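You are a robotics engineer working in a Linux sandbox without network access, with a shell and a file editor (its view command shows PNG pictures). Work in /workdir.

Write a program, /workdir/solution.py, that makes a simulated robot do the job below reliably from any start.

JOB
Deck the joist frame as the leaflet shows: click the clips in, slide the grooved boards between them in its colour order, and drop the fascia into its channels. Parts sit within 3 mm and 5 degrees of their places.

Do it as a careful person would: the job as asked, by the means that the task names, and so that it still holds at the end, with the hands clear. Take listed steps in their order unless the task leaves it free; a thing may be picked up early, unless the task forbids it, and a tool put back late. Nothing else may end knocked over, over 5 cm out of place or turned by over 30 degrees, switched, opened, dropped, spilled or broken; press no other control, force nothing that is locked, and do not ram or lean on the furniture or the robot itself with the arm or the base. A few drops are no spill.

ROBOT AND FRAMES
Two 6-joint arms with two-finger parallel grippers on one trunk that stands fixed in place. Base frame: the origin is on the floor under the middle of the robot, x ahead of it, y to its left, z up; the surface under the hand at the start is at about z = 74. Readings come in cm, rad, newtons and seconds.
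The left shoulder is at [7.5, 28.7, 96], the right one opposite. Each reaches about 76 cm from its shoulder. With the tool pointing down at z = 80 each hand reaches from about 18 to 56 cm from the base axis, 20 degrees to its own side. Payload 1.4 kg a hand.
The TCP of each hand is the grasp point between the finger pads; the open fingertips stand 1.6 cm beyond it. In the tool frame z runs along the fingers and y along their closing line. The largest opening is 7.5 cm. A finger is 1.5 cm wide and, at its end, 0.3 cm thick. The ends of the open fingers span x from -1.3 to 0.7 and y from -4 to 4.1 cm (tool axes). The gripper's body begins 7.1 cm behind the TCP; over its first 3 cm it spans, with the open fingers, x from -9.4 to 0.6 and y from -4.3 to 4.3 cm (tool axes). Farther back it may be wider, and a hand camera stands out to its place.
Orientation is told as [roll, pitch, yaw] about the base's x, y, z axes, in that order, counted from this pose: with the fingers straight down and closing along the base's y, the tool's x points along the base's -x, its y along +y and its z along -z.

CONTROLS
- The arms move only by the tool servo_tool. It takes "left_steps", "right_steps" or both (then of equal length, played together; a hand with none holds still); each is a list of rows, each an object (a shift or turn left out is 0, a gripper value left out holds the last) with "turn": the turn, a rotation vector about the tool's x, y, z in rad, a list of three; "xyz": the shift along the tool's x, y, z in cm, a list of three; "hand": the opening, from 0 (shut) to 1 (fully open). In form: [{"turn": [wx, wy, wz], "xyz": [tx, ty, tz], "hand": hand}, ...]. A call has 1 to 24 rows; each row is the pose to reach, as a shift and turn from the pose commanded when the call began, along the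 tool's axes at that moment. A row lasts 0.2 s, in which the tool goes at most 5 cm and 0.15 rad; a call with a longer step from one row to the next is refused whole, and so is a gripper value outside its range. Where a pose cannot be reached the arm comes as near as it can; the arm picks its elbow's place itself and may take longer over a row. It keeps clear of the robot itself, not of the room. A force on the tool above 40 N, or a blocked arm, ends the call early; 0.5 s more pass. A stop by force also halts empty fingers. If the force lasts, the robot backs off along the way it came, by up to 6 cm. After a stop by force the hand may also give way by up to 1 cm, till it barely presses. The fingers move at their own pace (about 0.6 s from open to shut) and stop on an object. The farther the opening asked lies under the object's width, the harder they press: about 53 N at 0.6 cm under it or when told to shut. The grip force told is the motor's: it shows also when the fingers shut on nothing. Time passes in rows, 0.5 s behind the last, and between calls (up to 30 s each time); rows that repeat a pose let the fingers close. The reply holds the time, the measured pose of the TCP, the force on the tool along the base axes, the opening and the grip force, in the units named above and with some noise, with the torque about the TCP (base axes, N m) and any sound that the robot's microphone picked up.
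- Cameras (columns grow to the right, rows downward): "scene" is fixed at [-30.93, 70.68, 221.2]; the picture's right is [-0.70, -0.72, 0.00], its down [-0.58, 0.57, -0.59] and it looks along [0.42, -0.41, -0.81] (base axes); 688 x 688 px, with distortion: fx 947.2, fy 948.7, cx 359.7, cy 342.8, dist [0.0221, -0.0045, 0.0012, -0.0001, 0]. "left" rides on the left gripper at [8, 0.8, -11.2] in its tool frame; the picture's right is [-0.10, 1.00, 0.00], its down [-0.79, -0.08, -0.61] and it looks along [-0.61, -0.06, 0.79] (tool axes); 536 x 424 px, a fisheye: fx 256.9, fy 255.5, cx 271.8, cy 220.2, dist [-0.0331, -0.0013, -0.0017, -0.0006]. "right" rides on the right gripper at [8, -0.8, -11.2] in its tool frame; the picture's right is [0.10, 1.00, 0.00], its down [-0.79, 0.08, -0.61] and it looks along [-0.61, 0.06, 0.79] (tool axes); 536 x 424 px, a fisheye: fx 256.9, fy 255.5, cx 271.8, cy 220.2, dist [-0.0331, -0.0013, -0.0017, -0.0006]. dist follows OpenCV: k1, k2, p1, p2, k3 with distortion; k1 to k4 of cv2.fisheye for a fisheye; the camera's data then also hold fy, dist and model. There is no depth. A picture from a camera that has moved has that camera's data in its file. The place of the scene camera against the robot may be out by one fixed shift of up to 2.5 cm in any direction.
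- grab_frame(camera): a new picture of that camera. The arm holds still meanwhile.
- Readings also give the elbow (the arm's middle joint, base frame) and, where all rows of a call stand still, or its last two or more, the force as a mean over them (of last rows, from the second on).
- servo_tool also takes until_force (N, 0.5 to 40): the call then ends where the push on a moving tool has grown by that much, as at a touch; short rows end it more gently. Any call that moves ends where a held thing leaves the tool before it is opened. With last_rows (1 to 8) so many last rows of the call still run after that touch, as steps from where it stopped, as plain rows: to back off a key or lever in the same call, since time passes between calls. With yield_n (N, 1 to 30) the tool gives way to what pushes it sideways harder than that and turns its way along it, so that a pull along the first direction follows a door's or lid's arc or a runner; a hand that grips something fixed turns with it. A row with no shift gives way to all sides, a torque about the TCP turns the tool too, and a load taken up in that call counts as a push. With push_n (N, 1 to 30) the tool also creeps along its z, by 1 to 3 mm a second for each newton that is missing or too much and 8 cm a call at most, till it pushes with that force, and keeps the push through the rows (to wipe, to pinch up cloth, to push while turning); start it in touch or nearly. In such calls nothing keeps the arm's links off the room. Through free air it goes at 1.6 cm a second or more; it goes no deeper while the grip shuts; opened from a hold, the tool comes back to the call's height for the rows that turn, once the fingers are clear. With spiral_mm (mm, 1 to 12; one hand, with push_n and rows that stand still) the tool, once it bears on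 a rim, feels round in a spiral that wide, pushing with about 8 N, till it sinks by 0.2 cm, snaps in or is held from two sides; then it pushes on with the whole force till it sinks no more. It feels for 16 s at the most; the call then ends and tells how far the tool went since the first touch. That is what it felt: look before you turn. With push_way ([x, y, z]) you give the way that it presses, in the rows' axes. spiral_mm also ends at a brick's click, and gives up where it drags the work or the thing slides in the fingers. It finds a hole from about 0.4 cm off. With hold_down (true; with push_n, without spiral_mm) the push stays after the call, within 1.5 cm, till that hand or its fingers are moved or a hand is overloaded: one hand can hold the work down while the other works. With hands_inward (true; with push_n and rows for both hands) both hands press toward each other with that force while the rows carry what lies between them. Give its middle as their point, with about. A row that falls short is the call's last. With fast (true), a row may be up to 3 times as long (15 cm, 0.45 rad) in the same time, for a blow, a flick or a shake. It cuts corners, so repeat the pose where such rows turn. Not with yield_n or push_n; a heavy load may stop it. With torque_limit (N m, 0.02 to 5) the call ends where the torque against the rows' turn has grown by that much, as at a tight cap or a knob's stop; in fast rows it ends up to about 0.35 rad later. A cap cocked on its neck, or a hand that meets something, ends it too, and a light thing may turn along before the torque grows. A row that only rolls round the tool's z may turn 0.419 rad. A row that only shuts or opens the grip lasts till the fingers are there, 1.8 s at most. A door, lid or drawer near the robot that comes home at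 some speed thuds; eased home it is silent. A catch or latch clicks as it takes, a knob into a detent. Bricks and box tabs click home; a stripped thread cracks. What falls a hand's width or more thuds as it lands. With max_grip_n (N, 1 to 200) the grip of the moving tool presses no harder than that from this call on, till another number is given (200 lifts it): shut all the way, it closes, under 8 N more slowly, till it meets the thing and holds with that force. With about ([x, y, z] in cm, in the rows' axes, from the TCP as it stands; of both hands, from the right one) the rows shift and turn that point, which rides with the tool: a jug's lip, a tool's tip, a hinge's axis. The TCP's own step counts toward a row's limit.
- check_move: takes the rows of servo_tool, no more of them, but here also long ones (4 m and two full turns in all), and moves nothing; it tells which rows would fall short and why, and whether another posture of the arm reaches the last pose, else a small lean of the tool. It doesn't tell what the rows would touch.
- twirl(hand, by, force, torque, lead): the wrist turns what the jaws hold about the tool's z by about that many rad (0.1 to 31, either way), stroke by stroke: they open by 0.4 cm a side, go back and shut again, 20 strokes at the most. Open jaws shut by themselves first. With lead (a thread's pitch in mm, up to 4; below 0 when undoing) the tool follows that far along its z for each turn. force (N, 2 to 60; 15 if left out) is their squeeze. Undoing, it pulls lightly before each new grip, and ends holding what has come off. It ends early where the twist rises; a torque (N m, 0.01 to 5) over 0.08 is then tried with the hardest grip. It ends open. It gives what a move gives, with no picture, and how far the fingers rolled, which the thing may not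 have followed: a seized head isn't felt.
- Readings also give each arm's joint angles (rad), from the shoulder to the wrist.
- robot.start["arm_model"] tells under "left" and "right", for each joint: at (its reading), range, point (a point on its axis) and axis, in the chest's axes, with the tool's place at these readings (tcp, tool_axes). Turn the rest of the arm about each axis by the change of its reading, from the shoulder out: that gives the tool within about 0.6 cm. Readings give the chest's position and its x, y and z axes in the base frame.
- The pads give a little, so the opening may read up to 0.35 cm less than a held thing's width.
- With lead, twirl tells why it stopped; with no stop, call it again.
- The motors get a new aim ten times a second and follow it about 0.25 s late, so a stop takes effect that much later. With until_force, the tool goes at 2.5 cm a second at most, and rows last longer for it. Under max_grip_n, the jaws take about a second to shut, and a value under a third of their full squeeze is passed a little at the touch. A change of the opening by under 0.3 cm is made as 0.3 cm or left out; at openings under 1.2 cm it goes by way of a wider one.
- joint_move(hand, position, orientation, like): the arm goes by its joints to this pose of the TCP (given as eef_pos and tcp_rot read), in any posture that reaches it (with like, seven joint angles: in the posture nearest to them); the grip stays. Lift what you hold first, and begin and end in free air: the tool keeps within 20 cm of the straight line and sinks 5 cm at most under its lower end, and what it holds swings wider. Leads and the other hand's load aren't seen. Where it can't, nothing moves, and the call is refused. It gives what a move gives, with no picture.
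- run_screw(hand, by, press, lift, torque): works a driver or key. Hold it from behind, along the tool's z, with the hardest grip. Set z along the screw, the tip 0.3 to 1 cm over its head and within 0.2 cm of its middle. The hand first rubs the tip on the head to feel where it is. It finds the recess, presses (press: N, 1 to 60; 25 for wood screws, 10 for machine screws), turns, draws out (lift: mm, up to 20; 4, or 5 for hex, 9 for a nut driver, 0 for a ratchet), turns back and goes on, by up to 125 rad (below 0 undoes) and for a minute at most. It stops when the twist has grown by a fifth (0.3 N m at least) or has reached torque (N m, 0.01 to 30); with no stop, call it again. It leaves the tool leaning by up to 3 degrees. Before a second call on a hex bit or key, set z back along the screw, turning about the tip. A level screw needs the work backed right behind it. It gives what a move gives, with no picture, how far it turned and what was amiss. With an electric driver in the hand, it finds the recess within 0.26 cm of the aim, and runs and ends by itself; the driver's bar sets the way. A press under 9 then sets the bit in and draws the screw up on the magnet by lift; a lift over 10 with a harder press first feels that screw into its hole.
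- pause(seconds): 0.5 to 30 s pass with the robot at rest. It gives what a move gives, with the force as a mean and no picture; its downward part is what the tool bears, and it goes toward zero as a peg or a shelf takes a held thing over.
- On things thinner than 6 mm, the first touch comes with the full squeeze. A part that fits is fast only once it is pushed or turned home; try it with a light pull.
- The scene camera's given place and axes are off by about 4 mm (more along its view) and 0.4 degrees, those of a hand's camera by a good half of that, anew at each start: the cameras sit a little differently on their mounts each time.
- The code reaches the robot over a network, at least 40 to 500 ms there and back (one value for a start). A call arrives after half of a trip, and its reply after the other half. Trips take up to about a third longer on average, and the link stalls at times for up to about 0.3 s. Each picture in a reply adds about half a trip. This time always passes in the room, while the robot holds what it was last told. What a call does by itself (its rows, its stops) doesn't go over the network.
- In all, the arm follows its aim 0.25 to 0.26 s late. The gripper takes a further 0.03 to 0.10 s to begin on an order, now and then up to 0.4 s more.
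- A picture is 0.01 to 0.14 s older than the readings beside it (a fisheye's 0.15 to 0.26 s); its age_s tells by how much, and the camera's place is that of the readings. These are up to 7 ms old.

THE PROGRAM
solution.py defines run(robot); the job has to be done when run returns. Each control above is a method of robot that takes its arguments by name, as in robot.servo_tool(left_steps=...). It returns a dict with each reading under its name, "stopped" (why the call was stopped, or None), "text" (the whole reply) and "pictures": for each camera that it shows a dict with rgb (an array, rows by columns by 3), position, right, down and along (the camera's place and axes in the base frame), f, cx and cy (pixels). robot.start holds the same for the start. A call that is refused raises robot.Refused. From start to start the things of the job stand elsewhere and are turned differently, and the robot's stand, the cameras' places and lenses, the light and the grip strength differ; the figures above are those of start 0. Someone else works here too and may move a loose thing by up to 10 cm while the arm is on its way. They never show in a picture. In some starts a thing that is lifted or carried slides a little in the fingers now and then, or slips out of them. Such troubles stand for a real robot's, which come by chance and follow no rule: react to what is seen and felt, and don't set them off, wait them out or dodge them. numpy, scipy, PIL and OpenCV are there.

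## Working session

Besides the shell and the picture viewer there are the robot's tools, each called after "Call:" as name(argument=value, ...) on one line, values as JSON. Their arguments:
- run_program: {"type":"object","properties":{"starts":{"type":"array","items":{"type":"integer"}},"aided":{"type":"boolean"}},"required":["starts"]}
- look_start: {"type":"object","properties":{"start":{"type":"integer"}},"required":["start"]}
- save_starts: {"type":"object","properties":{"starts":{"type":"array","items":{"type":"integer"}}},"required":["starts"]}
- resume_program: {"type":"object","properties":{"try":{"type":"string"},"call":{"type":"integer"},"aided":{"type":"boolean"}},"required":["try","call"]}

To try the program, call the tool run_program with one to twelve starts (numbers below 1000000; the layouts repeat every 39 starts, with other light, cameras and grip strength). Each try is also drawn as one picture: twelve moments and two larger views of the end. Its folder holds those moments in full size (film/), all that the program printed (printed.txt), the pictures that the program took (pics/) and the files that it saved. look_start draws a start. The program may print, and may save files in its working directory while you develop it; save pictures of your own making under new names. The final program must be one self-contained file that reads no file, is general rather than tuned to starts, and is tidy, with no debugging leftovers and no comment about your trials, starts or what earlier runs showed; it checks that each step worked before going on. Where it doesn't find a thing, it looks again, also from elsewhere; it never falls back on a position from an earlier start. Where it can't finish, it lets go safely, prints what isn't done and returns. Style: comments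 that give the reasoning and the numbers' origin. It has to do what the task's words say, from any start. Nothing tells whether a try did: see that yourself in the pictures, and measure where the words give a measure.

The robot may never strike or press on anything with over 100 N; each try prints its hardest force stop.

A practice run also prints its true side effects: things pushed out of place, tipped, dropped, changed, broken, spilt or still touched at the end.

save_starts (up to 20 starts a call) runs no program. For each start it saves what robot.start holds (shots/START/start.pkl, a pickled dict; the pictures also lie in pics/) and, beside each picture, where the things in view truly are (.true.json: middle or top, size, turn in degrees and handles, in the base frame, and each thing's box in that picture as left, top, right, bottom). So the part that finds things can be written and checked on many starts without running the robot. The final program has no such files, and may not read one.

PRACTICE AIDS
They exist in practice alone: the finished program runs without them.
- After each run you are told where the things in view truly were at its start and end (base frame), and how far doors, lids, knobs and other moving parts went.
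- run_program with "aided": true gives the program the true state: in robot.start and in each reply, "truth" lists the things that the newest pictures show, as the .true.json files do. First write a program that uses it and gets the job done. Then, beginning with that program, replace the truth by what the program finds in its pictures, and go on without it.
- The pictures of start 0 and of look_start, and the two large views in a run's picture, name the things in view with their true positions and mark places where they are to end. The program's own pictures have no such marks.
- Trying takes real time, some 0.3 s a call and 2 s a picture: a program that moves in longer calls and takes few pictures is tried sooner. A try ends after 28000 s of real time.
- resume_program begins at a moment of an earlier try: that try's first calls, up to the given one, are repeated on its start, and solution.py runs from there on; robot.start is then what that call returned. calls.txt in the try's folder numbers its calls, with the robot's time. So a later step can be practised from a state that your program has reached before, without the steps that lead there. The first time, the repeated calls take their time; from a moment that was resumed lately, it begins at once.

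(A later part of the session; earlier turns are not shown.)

```bash
cd /workdir && ls && wc -l src/*.py && cat build.sh x8.py && ls runs 2>/dev/null | tail -5
```

```text
acc.py
acc2.py
acc3.py
ba.pkl
ba.py
base0.py
build.sh
c1.py
c2.py
ch.py
cl.py
co.pkl
co.py
co2.pkl
co2.py
co3.py
co4.py
core.py
ctx.sh
distr.py
dv.py
e1.py
e2.py
e3.py
ed.py
edge.py
f0.py
f1.py
f2.py
f3.py
fing.py
fing2.py
fpos.pkl
g1.py
g2.py
g3.py
g4.py
hull.py
k1.py
k10.py
k11.py
k12.py
k2.py
k9.py
kin.py
last.sh
lay.py
lib.py
m0.py
pf.py
pics
plan.out
plan.py
plan2.out
plan2.py
plan_b.out
q1.py
q10.py
q11.py
q12.py
q2.py
q3.py
q4.py
q5.py
q6.py
q7.py
q8.py
q9.py
r1.py
re1.py
runs
s1.py
s2.py
s3.py
shots
solution.py
src
src_027
src_031
src_036
st.py
start0
t1.py
t2.py
t3.py
t4.py
t5.py
tr.py
v
vw.py
w1.py
w2.py
white.pkl
x10.py
x11.py
x12.py
x3.py
x4.py
x5.py
x6.py
x7.py
x8.py
x9.py
    99 src/10_geom.py
   346 src/20_vision.py
   177 src/30_parts.py
   302 src/40_hand.py
   283 src/50_room.py
   194 src/60_clips.py
    83 src/65_watch.py
   205 src/70_porter.py
   266 src/75_boards.py
   120 src/80_fascia.py
    36 src/85_job.py
    37 src/89_dev.py
  2148 total
#!/bin/bash
# usage: build.sh [experiment.py]   (debug build)
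cd /workdir; cat src/[0-9]*.py > core.py; cp core.py solution.py
if [ -n "$1" ]; then cat $1 >> solution.py; fi
python -c "import ast;ast.parse(open('solution.py').read())"
def run(robot): dev_run(robot,work)
037_start71
037_start72
037_start74
037_start76
037_start77
```

```bash
cd /workdir && cat src/80_fascia.py src/85_job.py src/89_dev.py
```

```text
# ---------------------------------------------------------------------------
# Fascia
# ---------------------------------------------------------------------------

# At home it stands on the table, with 1.7 mm of play across and 2.4 mm along it. The channels end 1 cm under the rails' top.
FASCIA_X, CHANNEL_TOP = -9.4, -1.0
# Held by its top 2 cm, it gets 1.7 cm into the channels before the far finger would meet the boards.
FASCIA_GRASPS = [(abs(lean - 15) / 10 + behind / 3, grasp(behind, 2.0, lean)) for behind in (0, 3) for lean in range(0, 50, 5)]
FOOT = shift(z=-7.5)  # amid its underside
RELEASE = -2.7


class Facer:
    """Lowers the fascia into its channels and lets it drop the last 2 cm."""

    def __init__(self, room):
        self.room, self.fascia, self.flip = room, room.fascia, 0
        self.porter = Porter(room, room.fascia, FASCIA_GRASPS)

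    def place(self, x=0.0, y=0.0, foot=-FRAME_HEIGHT):
        """The fascia this far from home, with its foot at this height."""
        return self.room.frame @ shift(FASCIA_X + x, y, foot) @ spin(yaw=90 + self.flip) @ inv(FOOT)

    def fitting_ways(self):
        """The grasp may end up 2 cm off the middle, either way, and the arm must not be stretched even then."""
        return self.porter.ways([self.place(foot=RELEASE), self.place(-1, 2, 3), self.place(-1, -2, 3)], but=['frame'])

    def misses(self, T, place):
        """How far the fascia's lower corners at T, right then left, are from those at `place`, along the frame's axes."""
        ends = [(s * self.fascia.size[0] / 2, 0, 0) for s in ((1, -1) if self.flip else (-1, 1))]
        miss = (apply(T @ FOOT, ends) - apply(place @ FOOT, ends)) @ self.room.frame[:3, :3]
        print('  fascia', show(inv(self.room.frame) @ T @ FOOT @ spin(yaw=-90 - self.flip)), 'miss', miss.ravel())  #DBG
        return miss

    def near(self, place, within):
        return np.all(np.abs(self.misses(self.porter.place(), place)) < within)

    def foot(self):
        return (inv(self.room.frame) @ self.porter.place() @ FOOT)[:3, 3] - (FASCIA_X, 0, 0)

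    def clear_strip(self):
        """The boards are fed in from the front, where the fascia may be standing."""
        self.room.find(self.fascia)
        if distance_to_box(apply(self.fascia.T, self.fascia.shape().points), self.room.frame, FEED_STRIP).min() < 2:
            try:
                self.porter.relocate(self.fitting_ways(), [FEED_STRIP])
            finally:
                self.porter.unload()

    def line_up(self):
        """Bring the foot between the rails' top and the channels', 3 mm before its place; tells whether it got there.

        The arm swallows 7 mm of any turn from going up to going down, so the last steps all go down.
        """
        porter, hand, high = self.porter, self.porter.hand, self.place(-0.4, 0, 2.0)
        for _ in range(3):
            hand.settle(porter.tool(high), 0.15, 2, 0.6, 0.006, porter.held @ FOOT)
            porter.watch()
            if self.near(self.place(-0.4, 0, self.foot()[2]), (0.2, 0.25, 0.15)):
                break
        for foot in (0.7, -0.3, -0.3):
            hand.follow([porter.shifted(*((-0.3, 0, foot) - self.foot()))], pace=0.5)
            porter.watch()
            if self.foot()[2] < -0.05:
                break
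        return self.near(self.place(-0.3, 0, -0.5), (0.3, 0.3, 0.55))

    def enter(self):
        """Lean it lightly on the rails' ends, which guide it one way, and rock it the other while it sinks."""
        porter, hand = self.porter, self.porter.hand
        for _ in range(5):
            if self.line_up():
                x, y, z = -self.foot() + (0.5, 0, CHANNEL_TOP - 1.1)
                hand.send([porter.shifted(x * min(1, row / 3), y + 0.55 * np.sin(max(0, row - 4) * np.pi / 4), z * row / 24)
                           for row in range(1, 25)])
                hand.follow([porter.shifted(-0.2, 0, max(RELEASE - self.foot()[2], -1))], pace=0.4)
                porter.watch()
                # A corner on a channel's rim would be 1.7 cm too high, one before a channel 2 cm too near.
                if self.near(self.place(foot=RELEASE), (0.9, 0.7, 1.0)):
                    return
            hand.follow([porter.shifted(-0.3, 0, 0.6), porter.shifted(-0.5, 0, 3.0 - self.foot()[2])], pace=1)
            porter.watch()
        raise Setback('the fascia does not enter its channels')

    def drop_in(self):
        room, porter = self.room, self.porter
        room.review()
        self.flip = porter.fetch(self.fitting_ways())
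        hand, hover = porter.hand, self.place(-1.5, 0, 4)
        # It would hide the frame from the watcher, so it waits on the worker's side until that has had its look.
        porter.carry(self.place(-1.5, -24 * hand.mirror, 5.5))
        porter.post_watcher([hover, self.place(foot=RELEASE)])
        room.go(hand, hand.drawn_in(porter.tool(hover)))
        porter.watch([(1.2, 0.5, 0.6, 1.5, 2.5, 1.5)])
        self.enter()
        room.loose.remove(self.fascia)
        hand.grip(self.fascia.size[1] + 0.8)
        hand.slide(3 * UP, pace=1.5)

    def fit(self):
        """If one end drops first it can jam aslant; a push on the higher end frees it."""
        room, porter, watching = self.room, self.porter, self.fascia in self.room.loose
        if watching:
            self.drop_in()
        for _ in range(3):
            if not watching:
                room.withdraw()
                porter.watcher.take_post(self.place())
            T = porter.watcher.measure(self.place(), [(0.1, 0.1, 0.2, 0.5, 0.5, 0.3), (0.1, 0.1, 1.2, 0.5, 3, 0.3)])
            if T is None:
                raise Setback('the fascia does not show in its channels')
            proud = self.misses(T, self.place())[:, 2]
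            if proud.max() < 0.2 and np.ptp(proud) < 0.4:
                return
            print('! tamp fascia', proud)  #DBG
            room.tamp(np.array([FASCIA_X - 0.2, 9 * np.sign(proud[1] - proud[0]), self.fascia.height - TABLE - FRAME_HEIGHT + proud.max()]), 8)
            watching = False
        raise Setback('the fascia is not home')


# ---------------------------------------------------------------------------
# The job
# ---------------------------------------------------------------------------

def persist(room, step, porter=None, tries=6):
    """Try a step several times, with empty hands after each setback; tells whether it worked."""
    for _ in range(tries):
        try:
            if porter:
                porter.unload()
            step()
            return True
        except (Setback, room.left.robot.Refused) as setback:
            print(f'Setback: {setback}.')
            print('!', room.left.reply['time_s'], room.right.reply['time_s'], setback)  #DBG
    return False


def work(room):
    clipper, facer = Clipper(room), Facer(room)
    deckers = [Decker(room, board, lane) for board, lane in zip((room.grey, room.beige, room.red), LANES)]
    steps = [('finding the frame', room.survey, None)]
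    steps += [(f'clip {k + 1}', functools.partial(clipper.fit, slot), None) for k, slot in enumerate(SLOTS)]
    steps += [(f'the {decker.board.name}', decker.lay, decker.porter) for decker in deckers]
    steps += [('the fascia', facer.fit, facer.porter)]
    steps = [step for step in steps if step[0] not in room.__dict__.setdefault('done', [])]  #DBG
    while steps and persist(room, *steps[0][1:]):
        room.done.append(steps[0][0]); mark(room, steps[0][0])  #DBG
        steps.pop(0)
    for put_back in [clipper.put_back, facer.porter.unload] + [decker.porter.unload for decker in deckers]:
        persist(room, put_back)
    persist(room, room.withdraw)
    print('Not done: ' + ', '.join(step[0] for step in steps) + '.' if steps else 'The deck is done.')
    print('!', [step[0] for step in steps][:1])  #DBG


import glob, io, os, sys, time, traceback  #DBG
class Counter:  #DBG
    def __init__(s, robot): s.robot, s.n, s.start, s.t, s.marks, s.truth = robot, 0, robot.start, 0, [], None  #DBG
    def __getattr__(s, name):  #DBG
        if name == 'Refused': return s.robot.Refused  #DBG
        def call(**k):  #DBG
            s.n += 1; r = getattr(s.robot, name)(**k); s.last = name; s.t = r.get('time_s', s.t); s.truth = r.get('truth', s.truth); return r  #DBG
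        return call  #DBG
class Pk(pickle.Pickler):  #DBG
    def persistent_id(s, o): return 'robot' if isinstance(o, Counter) else ('cls:' + o.__name__ if isinstance(o, type) and globals().get(o.__name__) is o and o.__name__ not in ('Rotation',) else None)  #DBG
def mark(room, label=''):  #DBG
    c = room.left.robot  #DBG
    if c.last != 'servo_tool': return  #DBG
    for h in room.hands: h.reply = {k: v for k, v in h.reply.items() if k != 'pictures'}  #DBG
    Pk(open(f'ck_{c.t:.1f}.pkl', 'wb')).dump((c.n, room)); print(f'MARK {label} call {c.n} t {c.t}')  #DBG
def load_room(path, c):  #DBG
    class U(pickle.Unpickler):  #DBG
        def persistent_load(s, p): return c if p == 'robot' else globals()[p[4:]]  #DBG
    return U(open(path, 'rb')).load()  #DBG
def dev_room(robot):  #DBG
    c = Counter(robot); t = robot.start['time_s']  #DBG
    if t == 0: return Room(c)  #DBG
    start = os.getcwd().split('_start')[-1]  #DBG
    c.n, room = load_room(sorted(glob.glob(f'/workdir/runs/*_start{start}/ck_{t:.1f}.pkl'))[-1], c)  #DBG
    class Fresh: start = pickle.load(open('/workdir/shots/4/start.pkl', 'rb'))  #DBG
    fresh = Room(Fresh)  #DBG
    for a, b in [(room, fresh)] + list(zip(room.hands, fresh.hands)) + list(zip(room.loose, fresh.loose)):  #DBG
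        for k, v in vars(b).items(): vars(a).setdefault(k, v)  #DBG
    for h in room.hands: h.note(robot.start)  #DBG
    return room  #DBG
def dev_run(robot, job):  #DBG
    out = sys.stdout; sys.stdout = open('trace.txt', 'w', buffering=1); t0 = time.time()  #DBG
    try: job(dev_room(robot))  #DBG
    except Exception: traceback.print_exc(file=sys.stdout); print(traceback.format_exc()[-600:], file=out)  #DBG
    finally:  #DBG
        sys.stdout = out; pickle.dump(LOG, open('log.pkl', 'wb'))  #DBG
        print(''.join(l for l in open('trace.txt') if l.startswith('!')), f'{len(LOG)} pics {time.time() - t0:.0f}s')  #DBG
```

```bash
cd /workdir && cat src/40_hand.py src/50_room.py
```

```text
# ---------------------------------------------------------------------------
# Arms and hands
# ---------------------------------------------------------------------------

JOINTS = [0, 1, 3, 4, 5, 6]  # the third of the seven readings is a dummy
STIFFNESS = np.array([80, 80, 80, 10, 10, 10])  # N m/rad, as the joints give under a push on the table
ELBOW = 0.6  # rad. The arm is straight at 0.25; bent this far it has 0.8 cm of reach to spare, at 0.9 rad 2.8 cm.
PLAY = np.array([0.012, 0.0, 0.025, 0.025, 0.025, 0.025])  # rad: a little over twice what friction holds each joint back


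def camera_pose(picture):
    axes = np.array([picture[name] for name in ('right', 'down', 'along')]).T
    return pose(picture['position'], turned(rotvec(axes)))


class Arm:
    """The arm's kinematics, from the model that the robot gives at the start."""

    def __init__(self, start, side):
        model = start['arm_model'][side]
        chest = pose(start['chest position'], np.array(start['chest axes']).T)
        self.home = np.array(model['at'])[JOINTS]
        self.axes = np.array(model['axis'])[JOINTS] @ chest[:3, :3].T
        self.axes /= norm(self.axes, axis=1, keepdims=True)
        self.pivots = apply(chest, np.array(model['point'])[JOINTS])
        self.limits = np.array(model['range'])[JOINTS].T
        self.tool = chest @ pose(model['tcp'], turned(rotvec(np.array(model['tool_axes']).T)))

    def forward(self, joints):
        """Tool pose and its Jacobian."""
        T, axes, pivots = np.eye(4), [], []
        for axis, pivot, R in zip(self.axes, self.pivots, turned(self.axes * (joints - self.home)[:, None])):
            axes.append(T[:3, :3] @ axis)
            pivots.append(apply(T, pivot))
            T = T @ pose(pivot - R @ pivot, R)
        T = T @ self.tool
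        return T, np.vstack([np.cross(axes, T[:3, 3] - pivots).T, np.transpose(axes)])

    def solve(self, target, joints=None):
        """Joint angles for a tool pose, or None if it is out of reach."""
        joints = self.home if joints is None else joints
        scale = np.array([1, 1, 1, 20, 20, 20.0])  # a radian counts like the hand's length
        for _ in range(40):
            T, J = self.forward(joints)
            miss = np.r_[target[:3, 3] - T[:3, 3], rotvec(target[:3, :3] @ T[:3, :3].T)] * scale
            if norm(miss) < 0.005:
                return joints
            J = J * scale[:, None]
            step = J.T @ np.linalg.solve(J @ J.T + 0.2 * np.eye(6), miss)
            joints = np.clip(joints + step * min(1, 0.4 / np.abs(step).max()), *self.limits)
        return None

    def allows(self, joints, elbow):
        """A solution with the elbow still bent by that much (rad) and no joint at its stop."""
        return joints is not None and joints[2] > elbow and \
            np.all(joints > self.limits[0] + 0.06) and np.all(joints < self.limits[1] - 0.06)


class Hand:
    """One hand. Poses given to it are true ones: `offset` and `twist` turn readings into them."""

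    def __init__(self, robot, side):
        self.robot, self.side = robot, side
        self.mirror = 1 if side == 'right' else -1
        self.arm = Arm(robot.start, side)
        self.offset, self.twist = np.zeros(3), np.eye(3)
        self.table_colour = np.array([140.0, 128.0, 110.0])  # a first guess: the room's light is warm
        self.sounds = set()  # heard during its calls
        self.load = None  # the width of what it holds
        self.cargo = np.zeros((0, 3))  # points on that, if it is long (tool axes)
        self.note(robot.start)
        self.aim = self.reading
        self.first_picture = robot.start['pictures'][side]
        self.mount = self.given_mount = inv(self.reading) @ camera_pose(self.first_picture)

    def note(self, reply):
        R = Rotation.from_euler('xyz', reply[self.side + '_tcp_rot']).as_matrix() @ DOWN
        self.reading = pose(reply[self.side + '_eef_pos'], R)
        self.joints = np.array(reply[self.side + '_joint angles'])[JOINTS]
        self.force = np.array(reply[self.side + '_wrist_force'])
        self.gap = reply[self.side + '_finger_gap']
        self.reply = reply
        self.sounds.update(sound for sound in ('snap', 'pop') if re.search(f'heard.*{sound}', reply['text']))

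    @property
    def pose(self):
        return self.as_true(self.reading)

    @property
    def camera(self):
        return self.pose @ self.mount

    def as_true(self, T):
        return pose(T[:3, 3] + self.offset, self.twist @ T[:3, :3])

    def as_read(self, T):
        return pose(T[:3, 3] - self.offset, self.twist.T @ T[:3, :3])

    def correct(self, true_camera, reading=None):
        """Take over where a picture showed the camera to be (at an earlier reading, if given)."""
        T, reading = true_camera @ inv(self.mount), self.reading if reading is None else reading
        self.offset = T[:3, 3] - reading[:3, 3]
        self.twist = turned(rotvec(T[:3, :3] @ reading[:3, :3].T))

    def reaches(self, T, elbow=ELBOW):
        return self.arm.allows(self.arm.solve(self.as_read(T)), elbow)

    def strain(self, T):
        """What a pose costs: infinite out of reach, and something where the arm is stretched or its wrist wound up."""
        joints = self.arm.solve(self.as_read(T))
        if not self.arm.allows(joints, ELBOW):
            return np.inf
        spare = min((joints - self.arm.limits[0]).min(), (self.arm.limits[1] - joints).min())
        return 5 * max(0, 1.1 - joints[2]) + 25 * max(0, 0.85 - joints[2]) + 10 * max(0, 0.25 - spare)

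    def off_body(self, T, gap):
        """Least distance of the hand and its load from the robot's body, which the robot judges by the readings."""
        balls = hand_hull(self.mirror, gap)
        if self.load:
            balls = np.vstack([balls, np.pad(self.cargo, ((0, 0), (0, 1)))])
        return min((distance_to_box(apply(self.as_read(T), balls[:, :3]), np.eye(4), box) - balls[:, 3]).min() for box in ROBOT_BOXES)

    def drawn_in(self, T):
        """The pose, drawn towards the shoulder until the elbow is well bent."""
        inward = (self.arm.pivots[0] - T[:3, 3]) * (1, 1, 0)
        steps = (pose(inward / norm(inward) * step) @ T for step in range(8))
        return next((step for step in steps if self.reaches(step, 0.75)), T)

    def detour(self, start, end):
        """Poses to pass on the way, if a straight line would run a joint into its stop: those of a move by the joints."""
        first, last = (self.arm.solve(self.as_read(T)) for T in (start, end))
        joints, parts = first, np.arange(1, 6) / 6
        for part in parts:
            if joints is not None:
                joints = self.arm.solve(self.as_read(between(start, end, part)), joints)
                joints = joints if self.arm.allows(joints, 0.3) else None
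        if first is None or last is None or (joints is not None and np.abs(joints - last).max() < 1):
            return []
        vias = [self.as_true(self.arm.forward(first + part * (last - first))[0]) for part in parts]
        print('   DETOUR')  #DBG
        return [pose((*T[:2, 3], between(start, end, part)[2, 3]), T[:3, :3]) for T, part in zip(vias, parts)]

    def crossing(self, start, end):
        """Poses to pass between these two. A long load that turns close by would hit the robot, so it is taken further out."""
        for out in range(0, 16, 2):
            way = [shift(out) @ start, *self.detour(shift(out) @ start, shift(out) @ end), shift(out) @ end]
            if all(self.off_body(between(a, b, part), self.gap) > 0 for a, b in zip(way, way[1:]) for part in np.arange(1, 8) / 8):
                if out: print('   OUT', out)  #DBG
                return way if out else way[1:-1]
        return self.detour(start, end)

    def told(self, words):
        return words in self.reply['text']

    def send(self, aims, gap=None, **options):
        """One call through these commanded poses; tells whether it ran to its end."""
        rows = []
        for aim in aims:
            step = inv(self.aim) @ aim
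            rows.append({'xyz': step[:3, 3].tolist(), 'turn': rotvec(step).tolist()})
            if gap is not None:
                rows[-1]['hand'] = gap / FULL_GAP
        self.note(self.robot.servo_tool(**{self.side + '_steps': rows}, **options))
        # A call that is cut short leaves the command where the tool stands.
        whole = not self.reply['stopped'] and not self.told('out of reach') and not self.told('now the measured')
        self.aim = aims[-1] if whole else self.reading
        extra = [t for t in self.reply['text'].split('\n') if not t.startswith(('left_', 'right_', 'time_s', 'chest', 'left joints', 'right joints'))]  #DBG
        print(f"   {self.side[0]} t={self.reply['time_s']} n={len(rows)} at {self.pose[:3, 3]} lag {self.reading[:3, 3] - aims[-1][:3, 3]} F {self.force} gap {self.gap}/{self.reply[self.side + '_gripper_force']:.0f} { {k: v for k, v in options.items() if k != 'push_way'} or ''} {extra or ''}")  #DBG
        if self.told('heard') and not self.told('heard: snap'): print('!', self.reply['time_s'], [t for t in extra if 'heard' in t])  #DBG
        if self.told('out of reach'):  # the arm is still swinging from its sudden halt
            self.note({**self.robot.pause(seconds=1.0), 'text': self.reply['text'], 'stopped': self.reply['stopped']})
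            self.aim = self.reading
        if self.load and self.gap < 0.55 * self.load:
            self.load = None
            raise Slip(f'what the {self.side} hand held has slipped out')
        return whole

    def follow(self, aims, gap=None, pace=4.5, rest=1, **options):
        """Go through commanded poses in straight lines at up to `pace` cm a row, then rest some rows.

        The arms are springy and would swing on after a sudden stop, so each leg is eased in and out.
        """
        rows, last = [], self.aim
        for aim in aims:
            way, turn = aim[:3, 3] - last[:3, 3], rotvec(aim[:3, :3] @ last[:3, :3].T)
            count = int(np.ceil(np.pi / 2 * max(norm(way) / pace, norm(turn) / 0.14, 1e-6)))
            rows += [between(last, aim, part) for part in (1 - np.cos(np.pi * np.arange(1, count + 1) / count)) / 2]
            last = aim
        rows += [last] * rest
        calls = np.array_split(np.arange(len(rows)), (len(rows) + 23) // 24)
        return all(self.send(rows[call[0]:call[-1] + 1], gap, **options) for call in calls)

    def move(self, *targets, **options):
        return self.follow([self.as_read(T) for T in targets], **options)

    def miss(self, target, point):
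        """Shift and turn that would bring `point` (tool axes) to where it is with the tool at the target."""
        return ((target - self.pose) @ point)[:3, 3], rotvec(target[:3, :3] @ self.pose[:3, :3].T)

    def aimed_off(self, target, point, askew):
        """The command plus what the tool misses. A turn under `askew` (rad) would only be lost in the wrist's friction."""
        way, turn = self.miss(target, point)
        turn = turned(turn * (norm(turn) >= askew))
        return pose(self.aim[:3, 3] + way - (turn - np.eye(3)) @ self.pose[:3, :3] @ point[:3, 3], turn @ self.aim[:3, :3])

    def settle(self, target, within=0.1, tries=3, above=0.15, askew=0.015, point=shift()):
        """Joint friction leaves the tool some millimetres off its command, so aim off by what is missing.

        It is content with `point` `within` this distance sideways, up to `above` too high or low, and `askew`.
        """
        for attempt in range(tries + 1):
            way, turn = self.miss(target, point)
            if norm(way[:2]) < within and abs(way[2]) < above and norm(turn) < askew:
                return True
            # Friction accounts for a centimetre; a tool that lags more is up against something.
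            blocked = attempt and norm(self.aim[:3, 3] - self.reading[:3, 3]) > 1.8
            if attempt == tries or blocked or not self.follow([self.aimed_off(target, point, askew)], pace=1.5):
                return False

    def come_down(self, aim):
        """Reach a command from above, with each joint already turning the way that it turns to go further down.

        Friction then holds every joint back alike each time, and the tool goes on down without swerving.
        """
        joints = self.arm.solve(aim, self.joints)
        if joints is None:
            raise Setback(f'the {self.side} arm does not reach that far')
        rates = np.linalg.solve(self.arm.forward(joints)[1], (0, 0, -1, 0, 0, 0))
        run_up = shift(z=2.5) @ self.arm.forward(joints - np.where(rates > -0.001, PLAY, -PLAY))[0]
        self.follow([shift(z=1.5) @ self.aim, run_up, run_up, aim], pace=1.2, rest=2)

    def bent(self, T, point, forces):
        """Commands with which the tool at T (as read) pushes straight down through a point (tool axes) with these forces.

        The wrist is far softer than the shoulder, so a command that just sinks would push askew.
        Instead each joint is told to turn as far as the load would bend it.
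        """
        joints = self.arm.solve(T, self.joints)
        joints = self.joints if joints is None else joints
        free, J = self.arm.forward(joints)
        bend = J.T @ np.r_[-UP, np.cross(free[:3, :3] @ point, -UP)] / 100 / STIFFNESS
        return [T @ inv(free) @ self.arm.forward(joints + bend * force)[0] for force in forces]

    def press(self, point, force):
        """Push down until the force has grown by this much; the command goes half as far again, for the joints' friction."""
        before = self.aim
        aims = self.bent(before, point, np.arange(1, 25) / 16 * force)
        self.send(aims, until_force=force)
        if not self.reply['stopped']:
            last_row = re.search(r'the arm can: row (\d+)', self.reply['text'])
            self.aim = aims[int(last_row[1]) - 1 if last_row else -1]
            self.follow([before])

    def slide(self, way, **options):
        """Shift the command by this much along the base's axes."""
        return self.follow([pose(way) @ self.aim], **options)

    def grip(self, gap):
        self.load = None
        self.send([self.aim] * 3, gap)

    def view(self, picture, gap):
        """A picture of this hand's camera with the hand's own parts masked."""
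        view, to_camera = View(picture, self.table_colour), inv(self.mount)
        for side, lines in finger_lines(self.mirror, gap):
            for part in (slice(0, 2), slice(1, None)):
                view.cover(apply(to_camera, np.vstack([line[part] for line in lines])))
            root = ((-5, 0.6), side * (gap / 2 + np.array([0.25, 2.4])), (-7.5, -5))
            view.cover(apply(to_camera, corners(root)))
        # The rack and the body behind it, in slices, since the fisheye bends their edge.
        for y in np.arange(-4.8, 4, 1.6):
            view.cover(apply(to_camera, corners(((0, 0.7), (y, y + 1.6), (-14, -6.5)))))
        return view

    def look(self, masked=True):
        """A picture taken at rest: it is a quarter of a second old, so a swinging hand would be misplaced."""
< truncated lines 277-327 >
... to see first
        self.holder.seats = list(HOLDER_SEATS)
        self.parked = []                  # slots in which a clip stands loose
        self.clicked = []                 # slots in which a clip is home
        self.laid = {}                    # lanes with a board, and how far it is from home

    def other(self, hand):
        return self.left if hand is self.right else self.right

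    # -- getting about ------------------------------------------------------

    def clearance(self, hand, T, gap, but=()):
        """Least distance of the hand in this pose from the things on the table and the robot's body."""
        balls = hand_hull(hand.mirror, gap)
        boxes = [(self.frame, LEAFLET_BOX)]
        boxes += [(self.frame, box) for box in FRAME_BOXES if 'frame' not in but]
        boxes += [(thing.T, box) for thing in self.loose if thing.T is not None and thing not in but
                  for box in [thing.box] + thing.solids]
        centres = apply(T, balls[:, :3])
        return min(hand.off_body(T, gap), *((distance_to_box(centres, place, box) - balls[:, 3]).min() for place, box in boxes))

    def in_sight(self, hand, T, thing, place):
        """How much of the outline of a thing at this place the others leave in sight of a hand at T."""
        points, eye = apply(place, thing.shape().points), (T @ hand.mount)[:3, 3]
        hidden = [behind(apply(inv(other), points), apply(inv(other), eye), [grown(box, 0.6)]) for other, box in self.obstacles(thing)]
        return 1 - np.any(hidden, 0).mean()

    def travel(self, hand, target, gap=None, height=CLEAR + 2):
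        """Up to `height` (of the TCP), across, and down to the target; the other hand makes way first."""
        other = self.other(hand)
        aside = self.lookout(other, ASIDE)
        if norm(other.pose[:3, 3] - aside[:3, 3]) > 4:
            self.go(other, aside)
        self.go(hand, target, gap, height)

    def go(self, hand, target, gap=None, height=CLEAR + 2):
        way = [target]
        if norm(hand.pose[:2, 3] - target[:2, 3]) > 3 or norm(rotvec(inv(hand.pose) @ target)) > 0.5:
            up, over = (hand.drawn_in(shift(z=height - T[2, 3]) @ T) if T[2, 3] < height else None for T in (hand.pose, target))
            way = [up, *hand.crossing(hand.pose if up is None else up, target if over is None else over), over, target]
            way = [T for T in way if T is not None]
        if not hand.move(*way, gap=gap, rest=2) and (hand.reply['stopped'] or norm((hand.pose - target)[:3]) > 1.5):
            raise Setback(f'the {hand.side} arm was stopped on its way')
        # In free air the tool is within a centimetre of its true command, whatever a press has left over.
        if norm(hand.aim[:3, 3] - hand.reading[:3, 3]) > 1.0:
            hand.aim = hand.reading

    def lookout(self, hand, where=LOOKOUTS[0]):
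        x, y, z, lean = where
        return tool_at((x, -hand.mirror * y, z), lean)

    def withdraw(self, gap=None):
        """Both hands to their lookouts. The one that reaches further across goes first, or the other would bar its way."""
        for hand in sorted(self.hands, key=lambda hand: -hand.mirror * hand.pose[1, 3]):
            if norm((hand.pose - self.lookout(hand))[:3]) > 1.2:
                self.go(hand, self.lookout(hand))
            if gap is not None and abs(hand.gap - gap) > 0.5 and not hand.load:
                hand.grip(gap)

    def tamp(self, spot, force):
        """Push down on this spot (frame axes) with shut fingertips."""
        def tool(lean, above=0.0):
            return self.frame @ tool_at(spot + above * UP, lean) @ inv(FINGERTIP)

        costs = {(hand, lean): abs(lean - 22) / 10 + hand.strain(tool(lean)) + hand.strain(tool(lean, 3)) + 0.1 * max(0, hand.mirror * spot[1])
                 for hand in self.hands for lean in range(10, 50, 5) if self.clearance(hand, tool(lean), 0, ['frame']) > 1}
        if min(costs.values(), default=np.inf) == np.inf:
            raise Setback('no hand reaches the part that stands proud')
        hand, lean = min(costs, key=costs.get)
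        print('TAMP', spot, hand.side, lean)  #DBG
        self.travel(hand, tool(lean, 3), 0)
        for above in (1.2, 0.5, 0.5):
            self.sight_frame(hand, hand.look())
            hand.come_down(hand.aimed_off(tool(lean, above), FINGERTIP, 0.03))
        hand.slide(((tool(lean) - hand.pose)[2, 3] - 0.5) * UP, pace=0.5)
        print('  tip', (inv(self.frame) @ hand.pose @ FINGERTIP)[:3, 3] - spot)  #DBG
        hand.press(FINGERTIP[:3, 3], force)
        hand.slide(4 * UP, pace=1.5)

    # -- the frame ----------------------------------------------------------

    def fittings(self, but=None):
        """Boxes round the clips and boards on the frame, `but` the board in this lane."""
        solids = [box for slot in self.parked + self.clicked for box in clip_solids(*slot)]
        return solids + [laid_box(lane, short, 0 if short < HOME else 0.2) for lane, short in self.laid.items() if lane != but]

    def frame_edges(self, camera):
        """Boards that are home hide much of the frame, but serve in its stead: their tops are brighter than their sides."""
        eye, edges = (inv(self.frame) @ camera)[:3, 3], []
        for (tail, nose), sides, (_, top) in (laid_box(lane, 0) for lane, short in self.laid.items() if short < HOME):
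            edges += [((tail, y, top), (nose, y, top), (0, -out, 0), 16) for y, out in zip(sides, (-1, 1)) if out * (eye[1] - y) > 3]
            if tail - eye[0] > 3:
                edges.append(((tail, sides[0] + 0.5, top), (tail, sides[1] - 0.5, top), (1, 0, 0), 6))
        return frame_shape(self.fittings(), edges)

    def spot_frame(self, hand, view):
        """The frame's pose before the camera, or None. The wrist may be tilted by 6 degrees from its reading."""
        shape, guesses = frame_shape(), []
        for roll in (-4, 0, 4):
            for pitch in (-4, 0, 4):
                camera = pose(hand.camera[:3, 3], (spin(roll, pitch) @ hand.camera)[:3, :3])
                merit, T = sweep(view, camera, TABLE + FRAME_HEIGHT, shape, np.arange(-9, 10, 3))[0]
                guesses.append((merit, inv(camera) @ T))
        guesses.sort(key=lambda guess: -guess[0])
        fit = max((search(view, shape, T, (1.5, 1.5, 1.5, 3, 3, 3), 8) for _, T in guesses[:4]), key=Fit.hits)
        print('spot frame', fit.share, fit.count)  #DBG
        return fit.T if fit.share > 0.75 and fit.count > 150 else None

    def sight_frame(self, hand, view):
        """Correct the hand's pose by the frame in its picture; tells whether the frame showed."""
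        shape, fits = self.frame_edges(hand.camera), []
        for camera, starts in ((hand.camera, 1), (hand.camera, 8), (hand.reading @ hand.mount, 16)):
            fits.append(search(view, shape, inv(camera) @ self.frame, (1, 1, 1, 3, 3, 3), starts=starts))
            if fits[-1].share > 0.85:
                break
        fit = max(fits, key=Fit.hits)
        good = fit.share > 0.7 and fit.count > 40
        if good:
            hand.correct(self.frame @ inv(fit.T))
        print(f'   frame {fit.share:.2f}/{fit.count} {"" if good else "BAD "}offset {hand.offset} twist {np.degrees(rotvec(hand.twist))}')  #DBG
        return good

    def survey(self):
        """Calibrate both cameras and anchor the frame."""
        sightings = []
        for hand in self.hands:
            self.go(hand, self.lookout(hand), FULL_GAP)
        for hand in self.hands:
            calibrated = False
            for where in LOOKOUTS:
                if where != LOOKOUTS[0]:
                    self.travel(hand, self.lookout(hand, where))
                calibrated = calibrated or hand.calibrate()
                view = hand.look()
                seen = self.spot_frame(hand, view)
                if calibrated and seen is not None:
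                    sightings.append((hand, view, inv(seen), hand.reading))
                    break
            else:
                raise Setback(f'the {hand.side} camera does not find the joist frame')
        # A hand's position reads far better than its turn, so the line between the hands gives the frame's heading.
        in_frame = np.array([(camera @ inv(hand.mount))[:2, 3] for hand, _, camera, _ in sightings])
        as_read = np.array([reading[:2, 3] for *_, reading in sightings])
        self.frame = spin(yaw=np.angle(complex(*(as_read[0] - as_read[1])) / complex(*(in_frame[0] - in_frame[1])), True))
        self.frame[:3, 3] = (*(as_read.mean(0) - self.frame[:2, :2] @ in_frame.mean(0)), TABLE + FRAME_HEIGHT)
        print('frame', show(self.frame))  #DBG
        for hand, view, camera, reading in sightings:
            camera = self.frame @ camera
            hand.correct(camera, reading)
            # The commonest hue before the frame and beside it is the bare table's.
            top, seen = view.from_above(view.colour, camera, TABLE)
            off = np.abs(GRID - self.frame[:2, 3] + (4, 0))
            cells = top[seen & (off[..., 0] < 20) & (off[..., 1] < 36) & ((off[..., 0] > 13) | (off[..., 1] > 16))]
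            hues = shade(cells)[:, 1:]
            alike = max((norm(hues - hue, axis=1) < 0.06 for hue in hues[::50]), key=np.sum)
            balance = np.median(cells[alike], 0) / MID
            hand.table_colour = hand.table_colour * balance
            view.colour /= balance
            print('table', hand.table_colour, alike.mean())  #DBG
        # The boards lie to the left of the frame, holder and fascia to its right.
        for hand, view, camera, _ in sightings[::-1]:
            self.spot(view, self.frame @ camera, [t for t in self.loose if (t.size == BOARD) == (hand is self.left)])

    # -- loose things -------------------------------------------------------

    def obstacles(self, thing):
        """Poses and boxes of the frame and the other loose things."""
        return [(self.frame, box) for box in FRAME_BOXES] + \
               [(other.T, other.box) for other in self.loose if other is not thing and other.T is not None]

    def spot(self, view, camera, things):
        """Look all over one picture for these things."""
        free = view.free
        for thing in things:
            # What stands higher than its top hides it, and what is nearly as high could be taken for it.
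            view.free = free.copy()
            for T, (x, y, (low, high)) in self.obstacles(thing):
                low = max(low, thing.height - 0.6 - T[2, 3])
                if low < high:
                    view.cover(apply(inv(camera) @ T, corners((x, y, (low, high)))), 1)

            def fitted(T):
                return refine(view, thing.shape(T), T, (1, 1, 0.3, 1, 1, 4), (8, 6, 4, 3, 2, 2))

            found = sweep(view, camera, thing.height, thing.shape(), np.arange(-90, 90, 4), thing.cues(), 5)
            fits = [fitted(inv(camera) @ T) for _, T in found]
            best = max(fits, key=Fit.merit)
            if best.share < 0.95:
                fits += [fitted(best.T @ shift(along)) for along in np.arange(-6, 6.1, 1.5)]
            fits = [fit for fit in fits if distance_to_box((camera @ fit.T)[:3, 3], self.frame, TABLE_TOP) == 0 and
                    thing.shows(view, fit)]
            if fits:
                thing.rest_at(camera @ max(fits, key=Fit.merit).T)
                print('spotted', thing.name, show(thing.T))  #DBG
        view.free = free

    def review(self):
        """Somebody else works here too: see from the lookouts whether the loose things are still where they were."""
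        self.withdraw(FULL_GAP)
        views = [(hand, hand.look()) for hand in self.hands]
        views = [(hand.camera, view) for hand, view in views if self.sight_frame(hand, view)]
        for thing in self.loose:
            shares = []
            for camera, view in views if thing.T is not None else []:
                view.blocks = [(inv(camera) @ T, [box]) for T, box in self.obstacles(thing)]
                fit = search(view, thing.shape(inv(camera) @ thing.T), inv(camera) @ thing.T, (0.5, 0.5, 0.2, 1, 1, 2), 6)
                if fit.count > 0.5 * len(thing.shape().points):
                    shares.append(fit.share)
            print('   review', thing.name, np.array(shares))  #DBG
            if shares and max(shares) < 0.55:
                thing.T = None
        for camera, view in views:
            view.blocks = []
            self.spot(view, camera, [thing for thing in self.loose if thing.T is None])

    def find(self, thing):
        """Go from lookout to lookout until the thing is seen."""
        hands = self.hands if thing.size == BOARD else self.hands[::-1]
        for hand, where in itertools.product(hands, LOOKOUTS):
            if thing.T is not None:
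                return
            self.travel(hand, self.lookout(hand, where), FULL_GAP)
            view = hand.look()
            self.sight_frame(hand, view)
            self.spot(view, hand.camera, [thing])
        if thing.T is None:
            raise Setback(f'the {thing.name} is nowhere to be seen')

    def sight(self, hand, thing):
        """From close by: update where the thing lies, and the hand's tilt and height by it."""
        view, narrow = hand.look(), thing is self.fascia
        if narrow:
            self.sight_frame(hand, view)
        guess, before = inv(hand.camera) @ thing.T, thing.T
        view.blocks = [(inv(hand.camera) @ T, [grown(box, 0.3)]) for T, box in self.obstacles(thing)]
        for starts in (1, 8):
            fit = search(view, thing.shape(guess), guess, (1, 1, 0.4, 2, 1, 4) if narrow else (1, 1, 0.7, 2, 2, 4), starts=starts)
            if fit.share > 0.85:
                break
        if thing.groove and 0.5 < fit.share < 0.8:  # its grain can drown the faint edges of the grey one
            second = track(view, thing, fit.T, (0.3, 0.3, 0.3, 1, 1, 1.5))
            fit = second if second.share > 0.78 else fit
        moved = inv(guess) @ fit.T
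        print(f'   {thing.name} {fit.share:.2f}/{fit.count} moved', show(moved))  #DBG
        # It lies level, and the wrist is never 11 degrees from its reading.
        tipped = not narrow and tilt(hand.reading @ hand.mount @ fit.T) > 11
        if tipped or fit.count < 0.3 * len(thing.shape().points) or fit.share < (0.6 if narrow else 0.72):
            thing.T = None
            raise Setback(f'the {thing.name} is not where it was')
        if narrow:
            # Seen end on, it tells little but its heading and its place between the fingers.
            thing.T = thing.T @ shift(y=moved[1, 3]) @ spin(yaw=heading(moved))
        else:
            hand.correct(levelled(hand.camera, fit.T, thing.height))
            thing.rest_at(hand.camera @ fit.T)
        print('   at', show(thing.T), 'twist', np.degrees(rotvec(hand.twist)))  #DBG
        if norm((thing.T - before)[:2, 3]) > 2.5:
            raise Setback(f'the {thing.name} has been moved')
```

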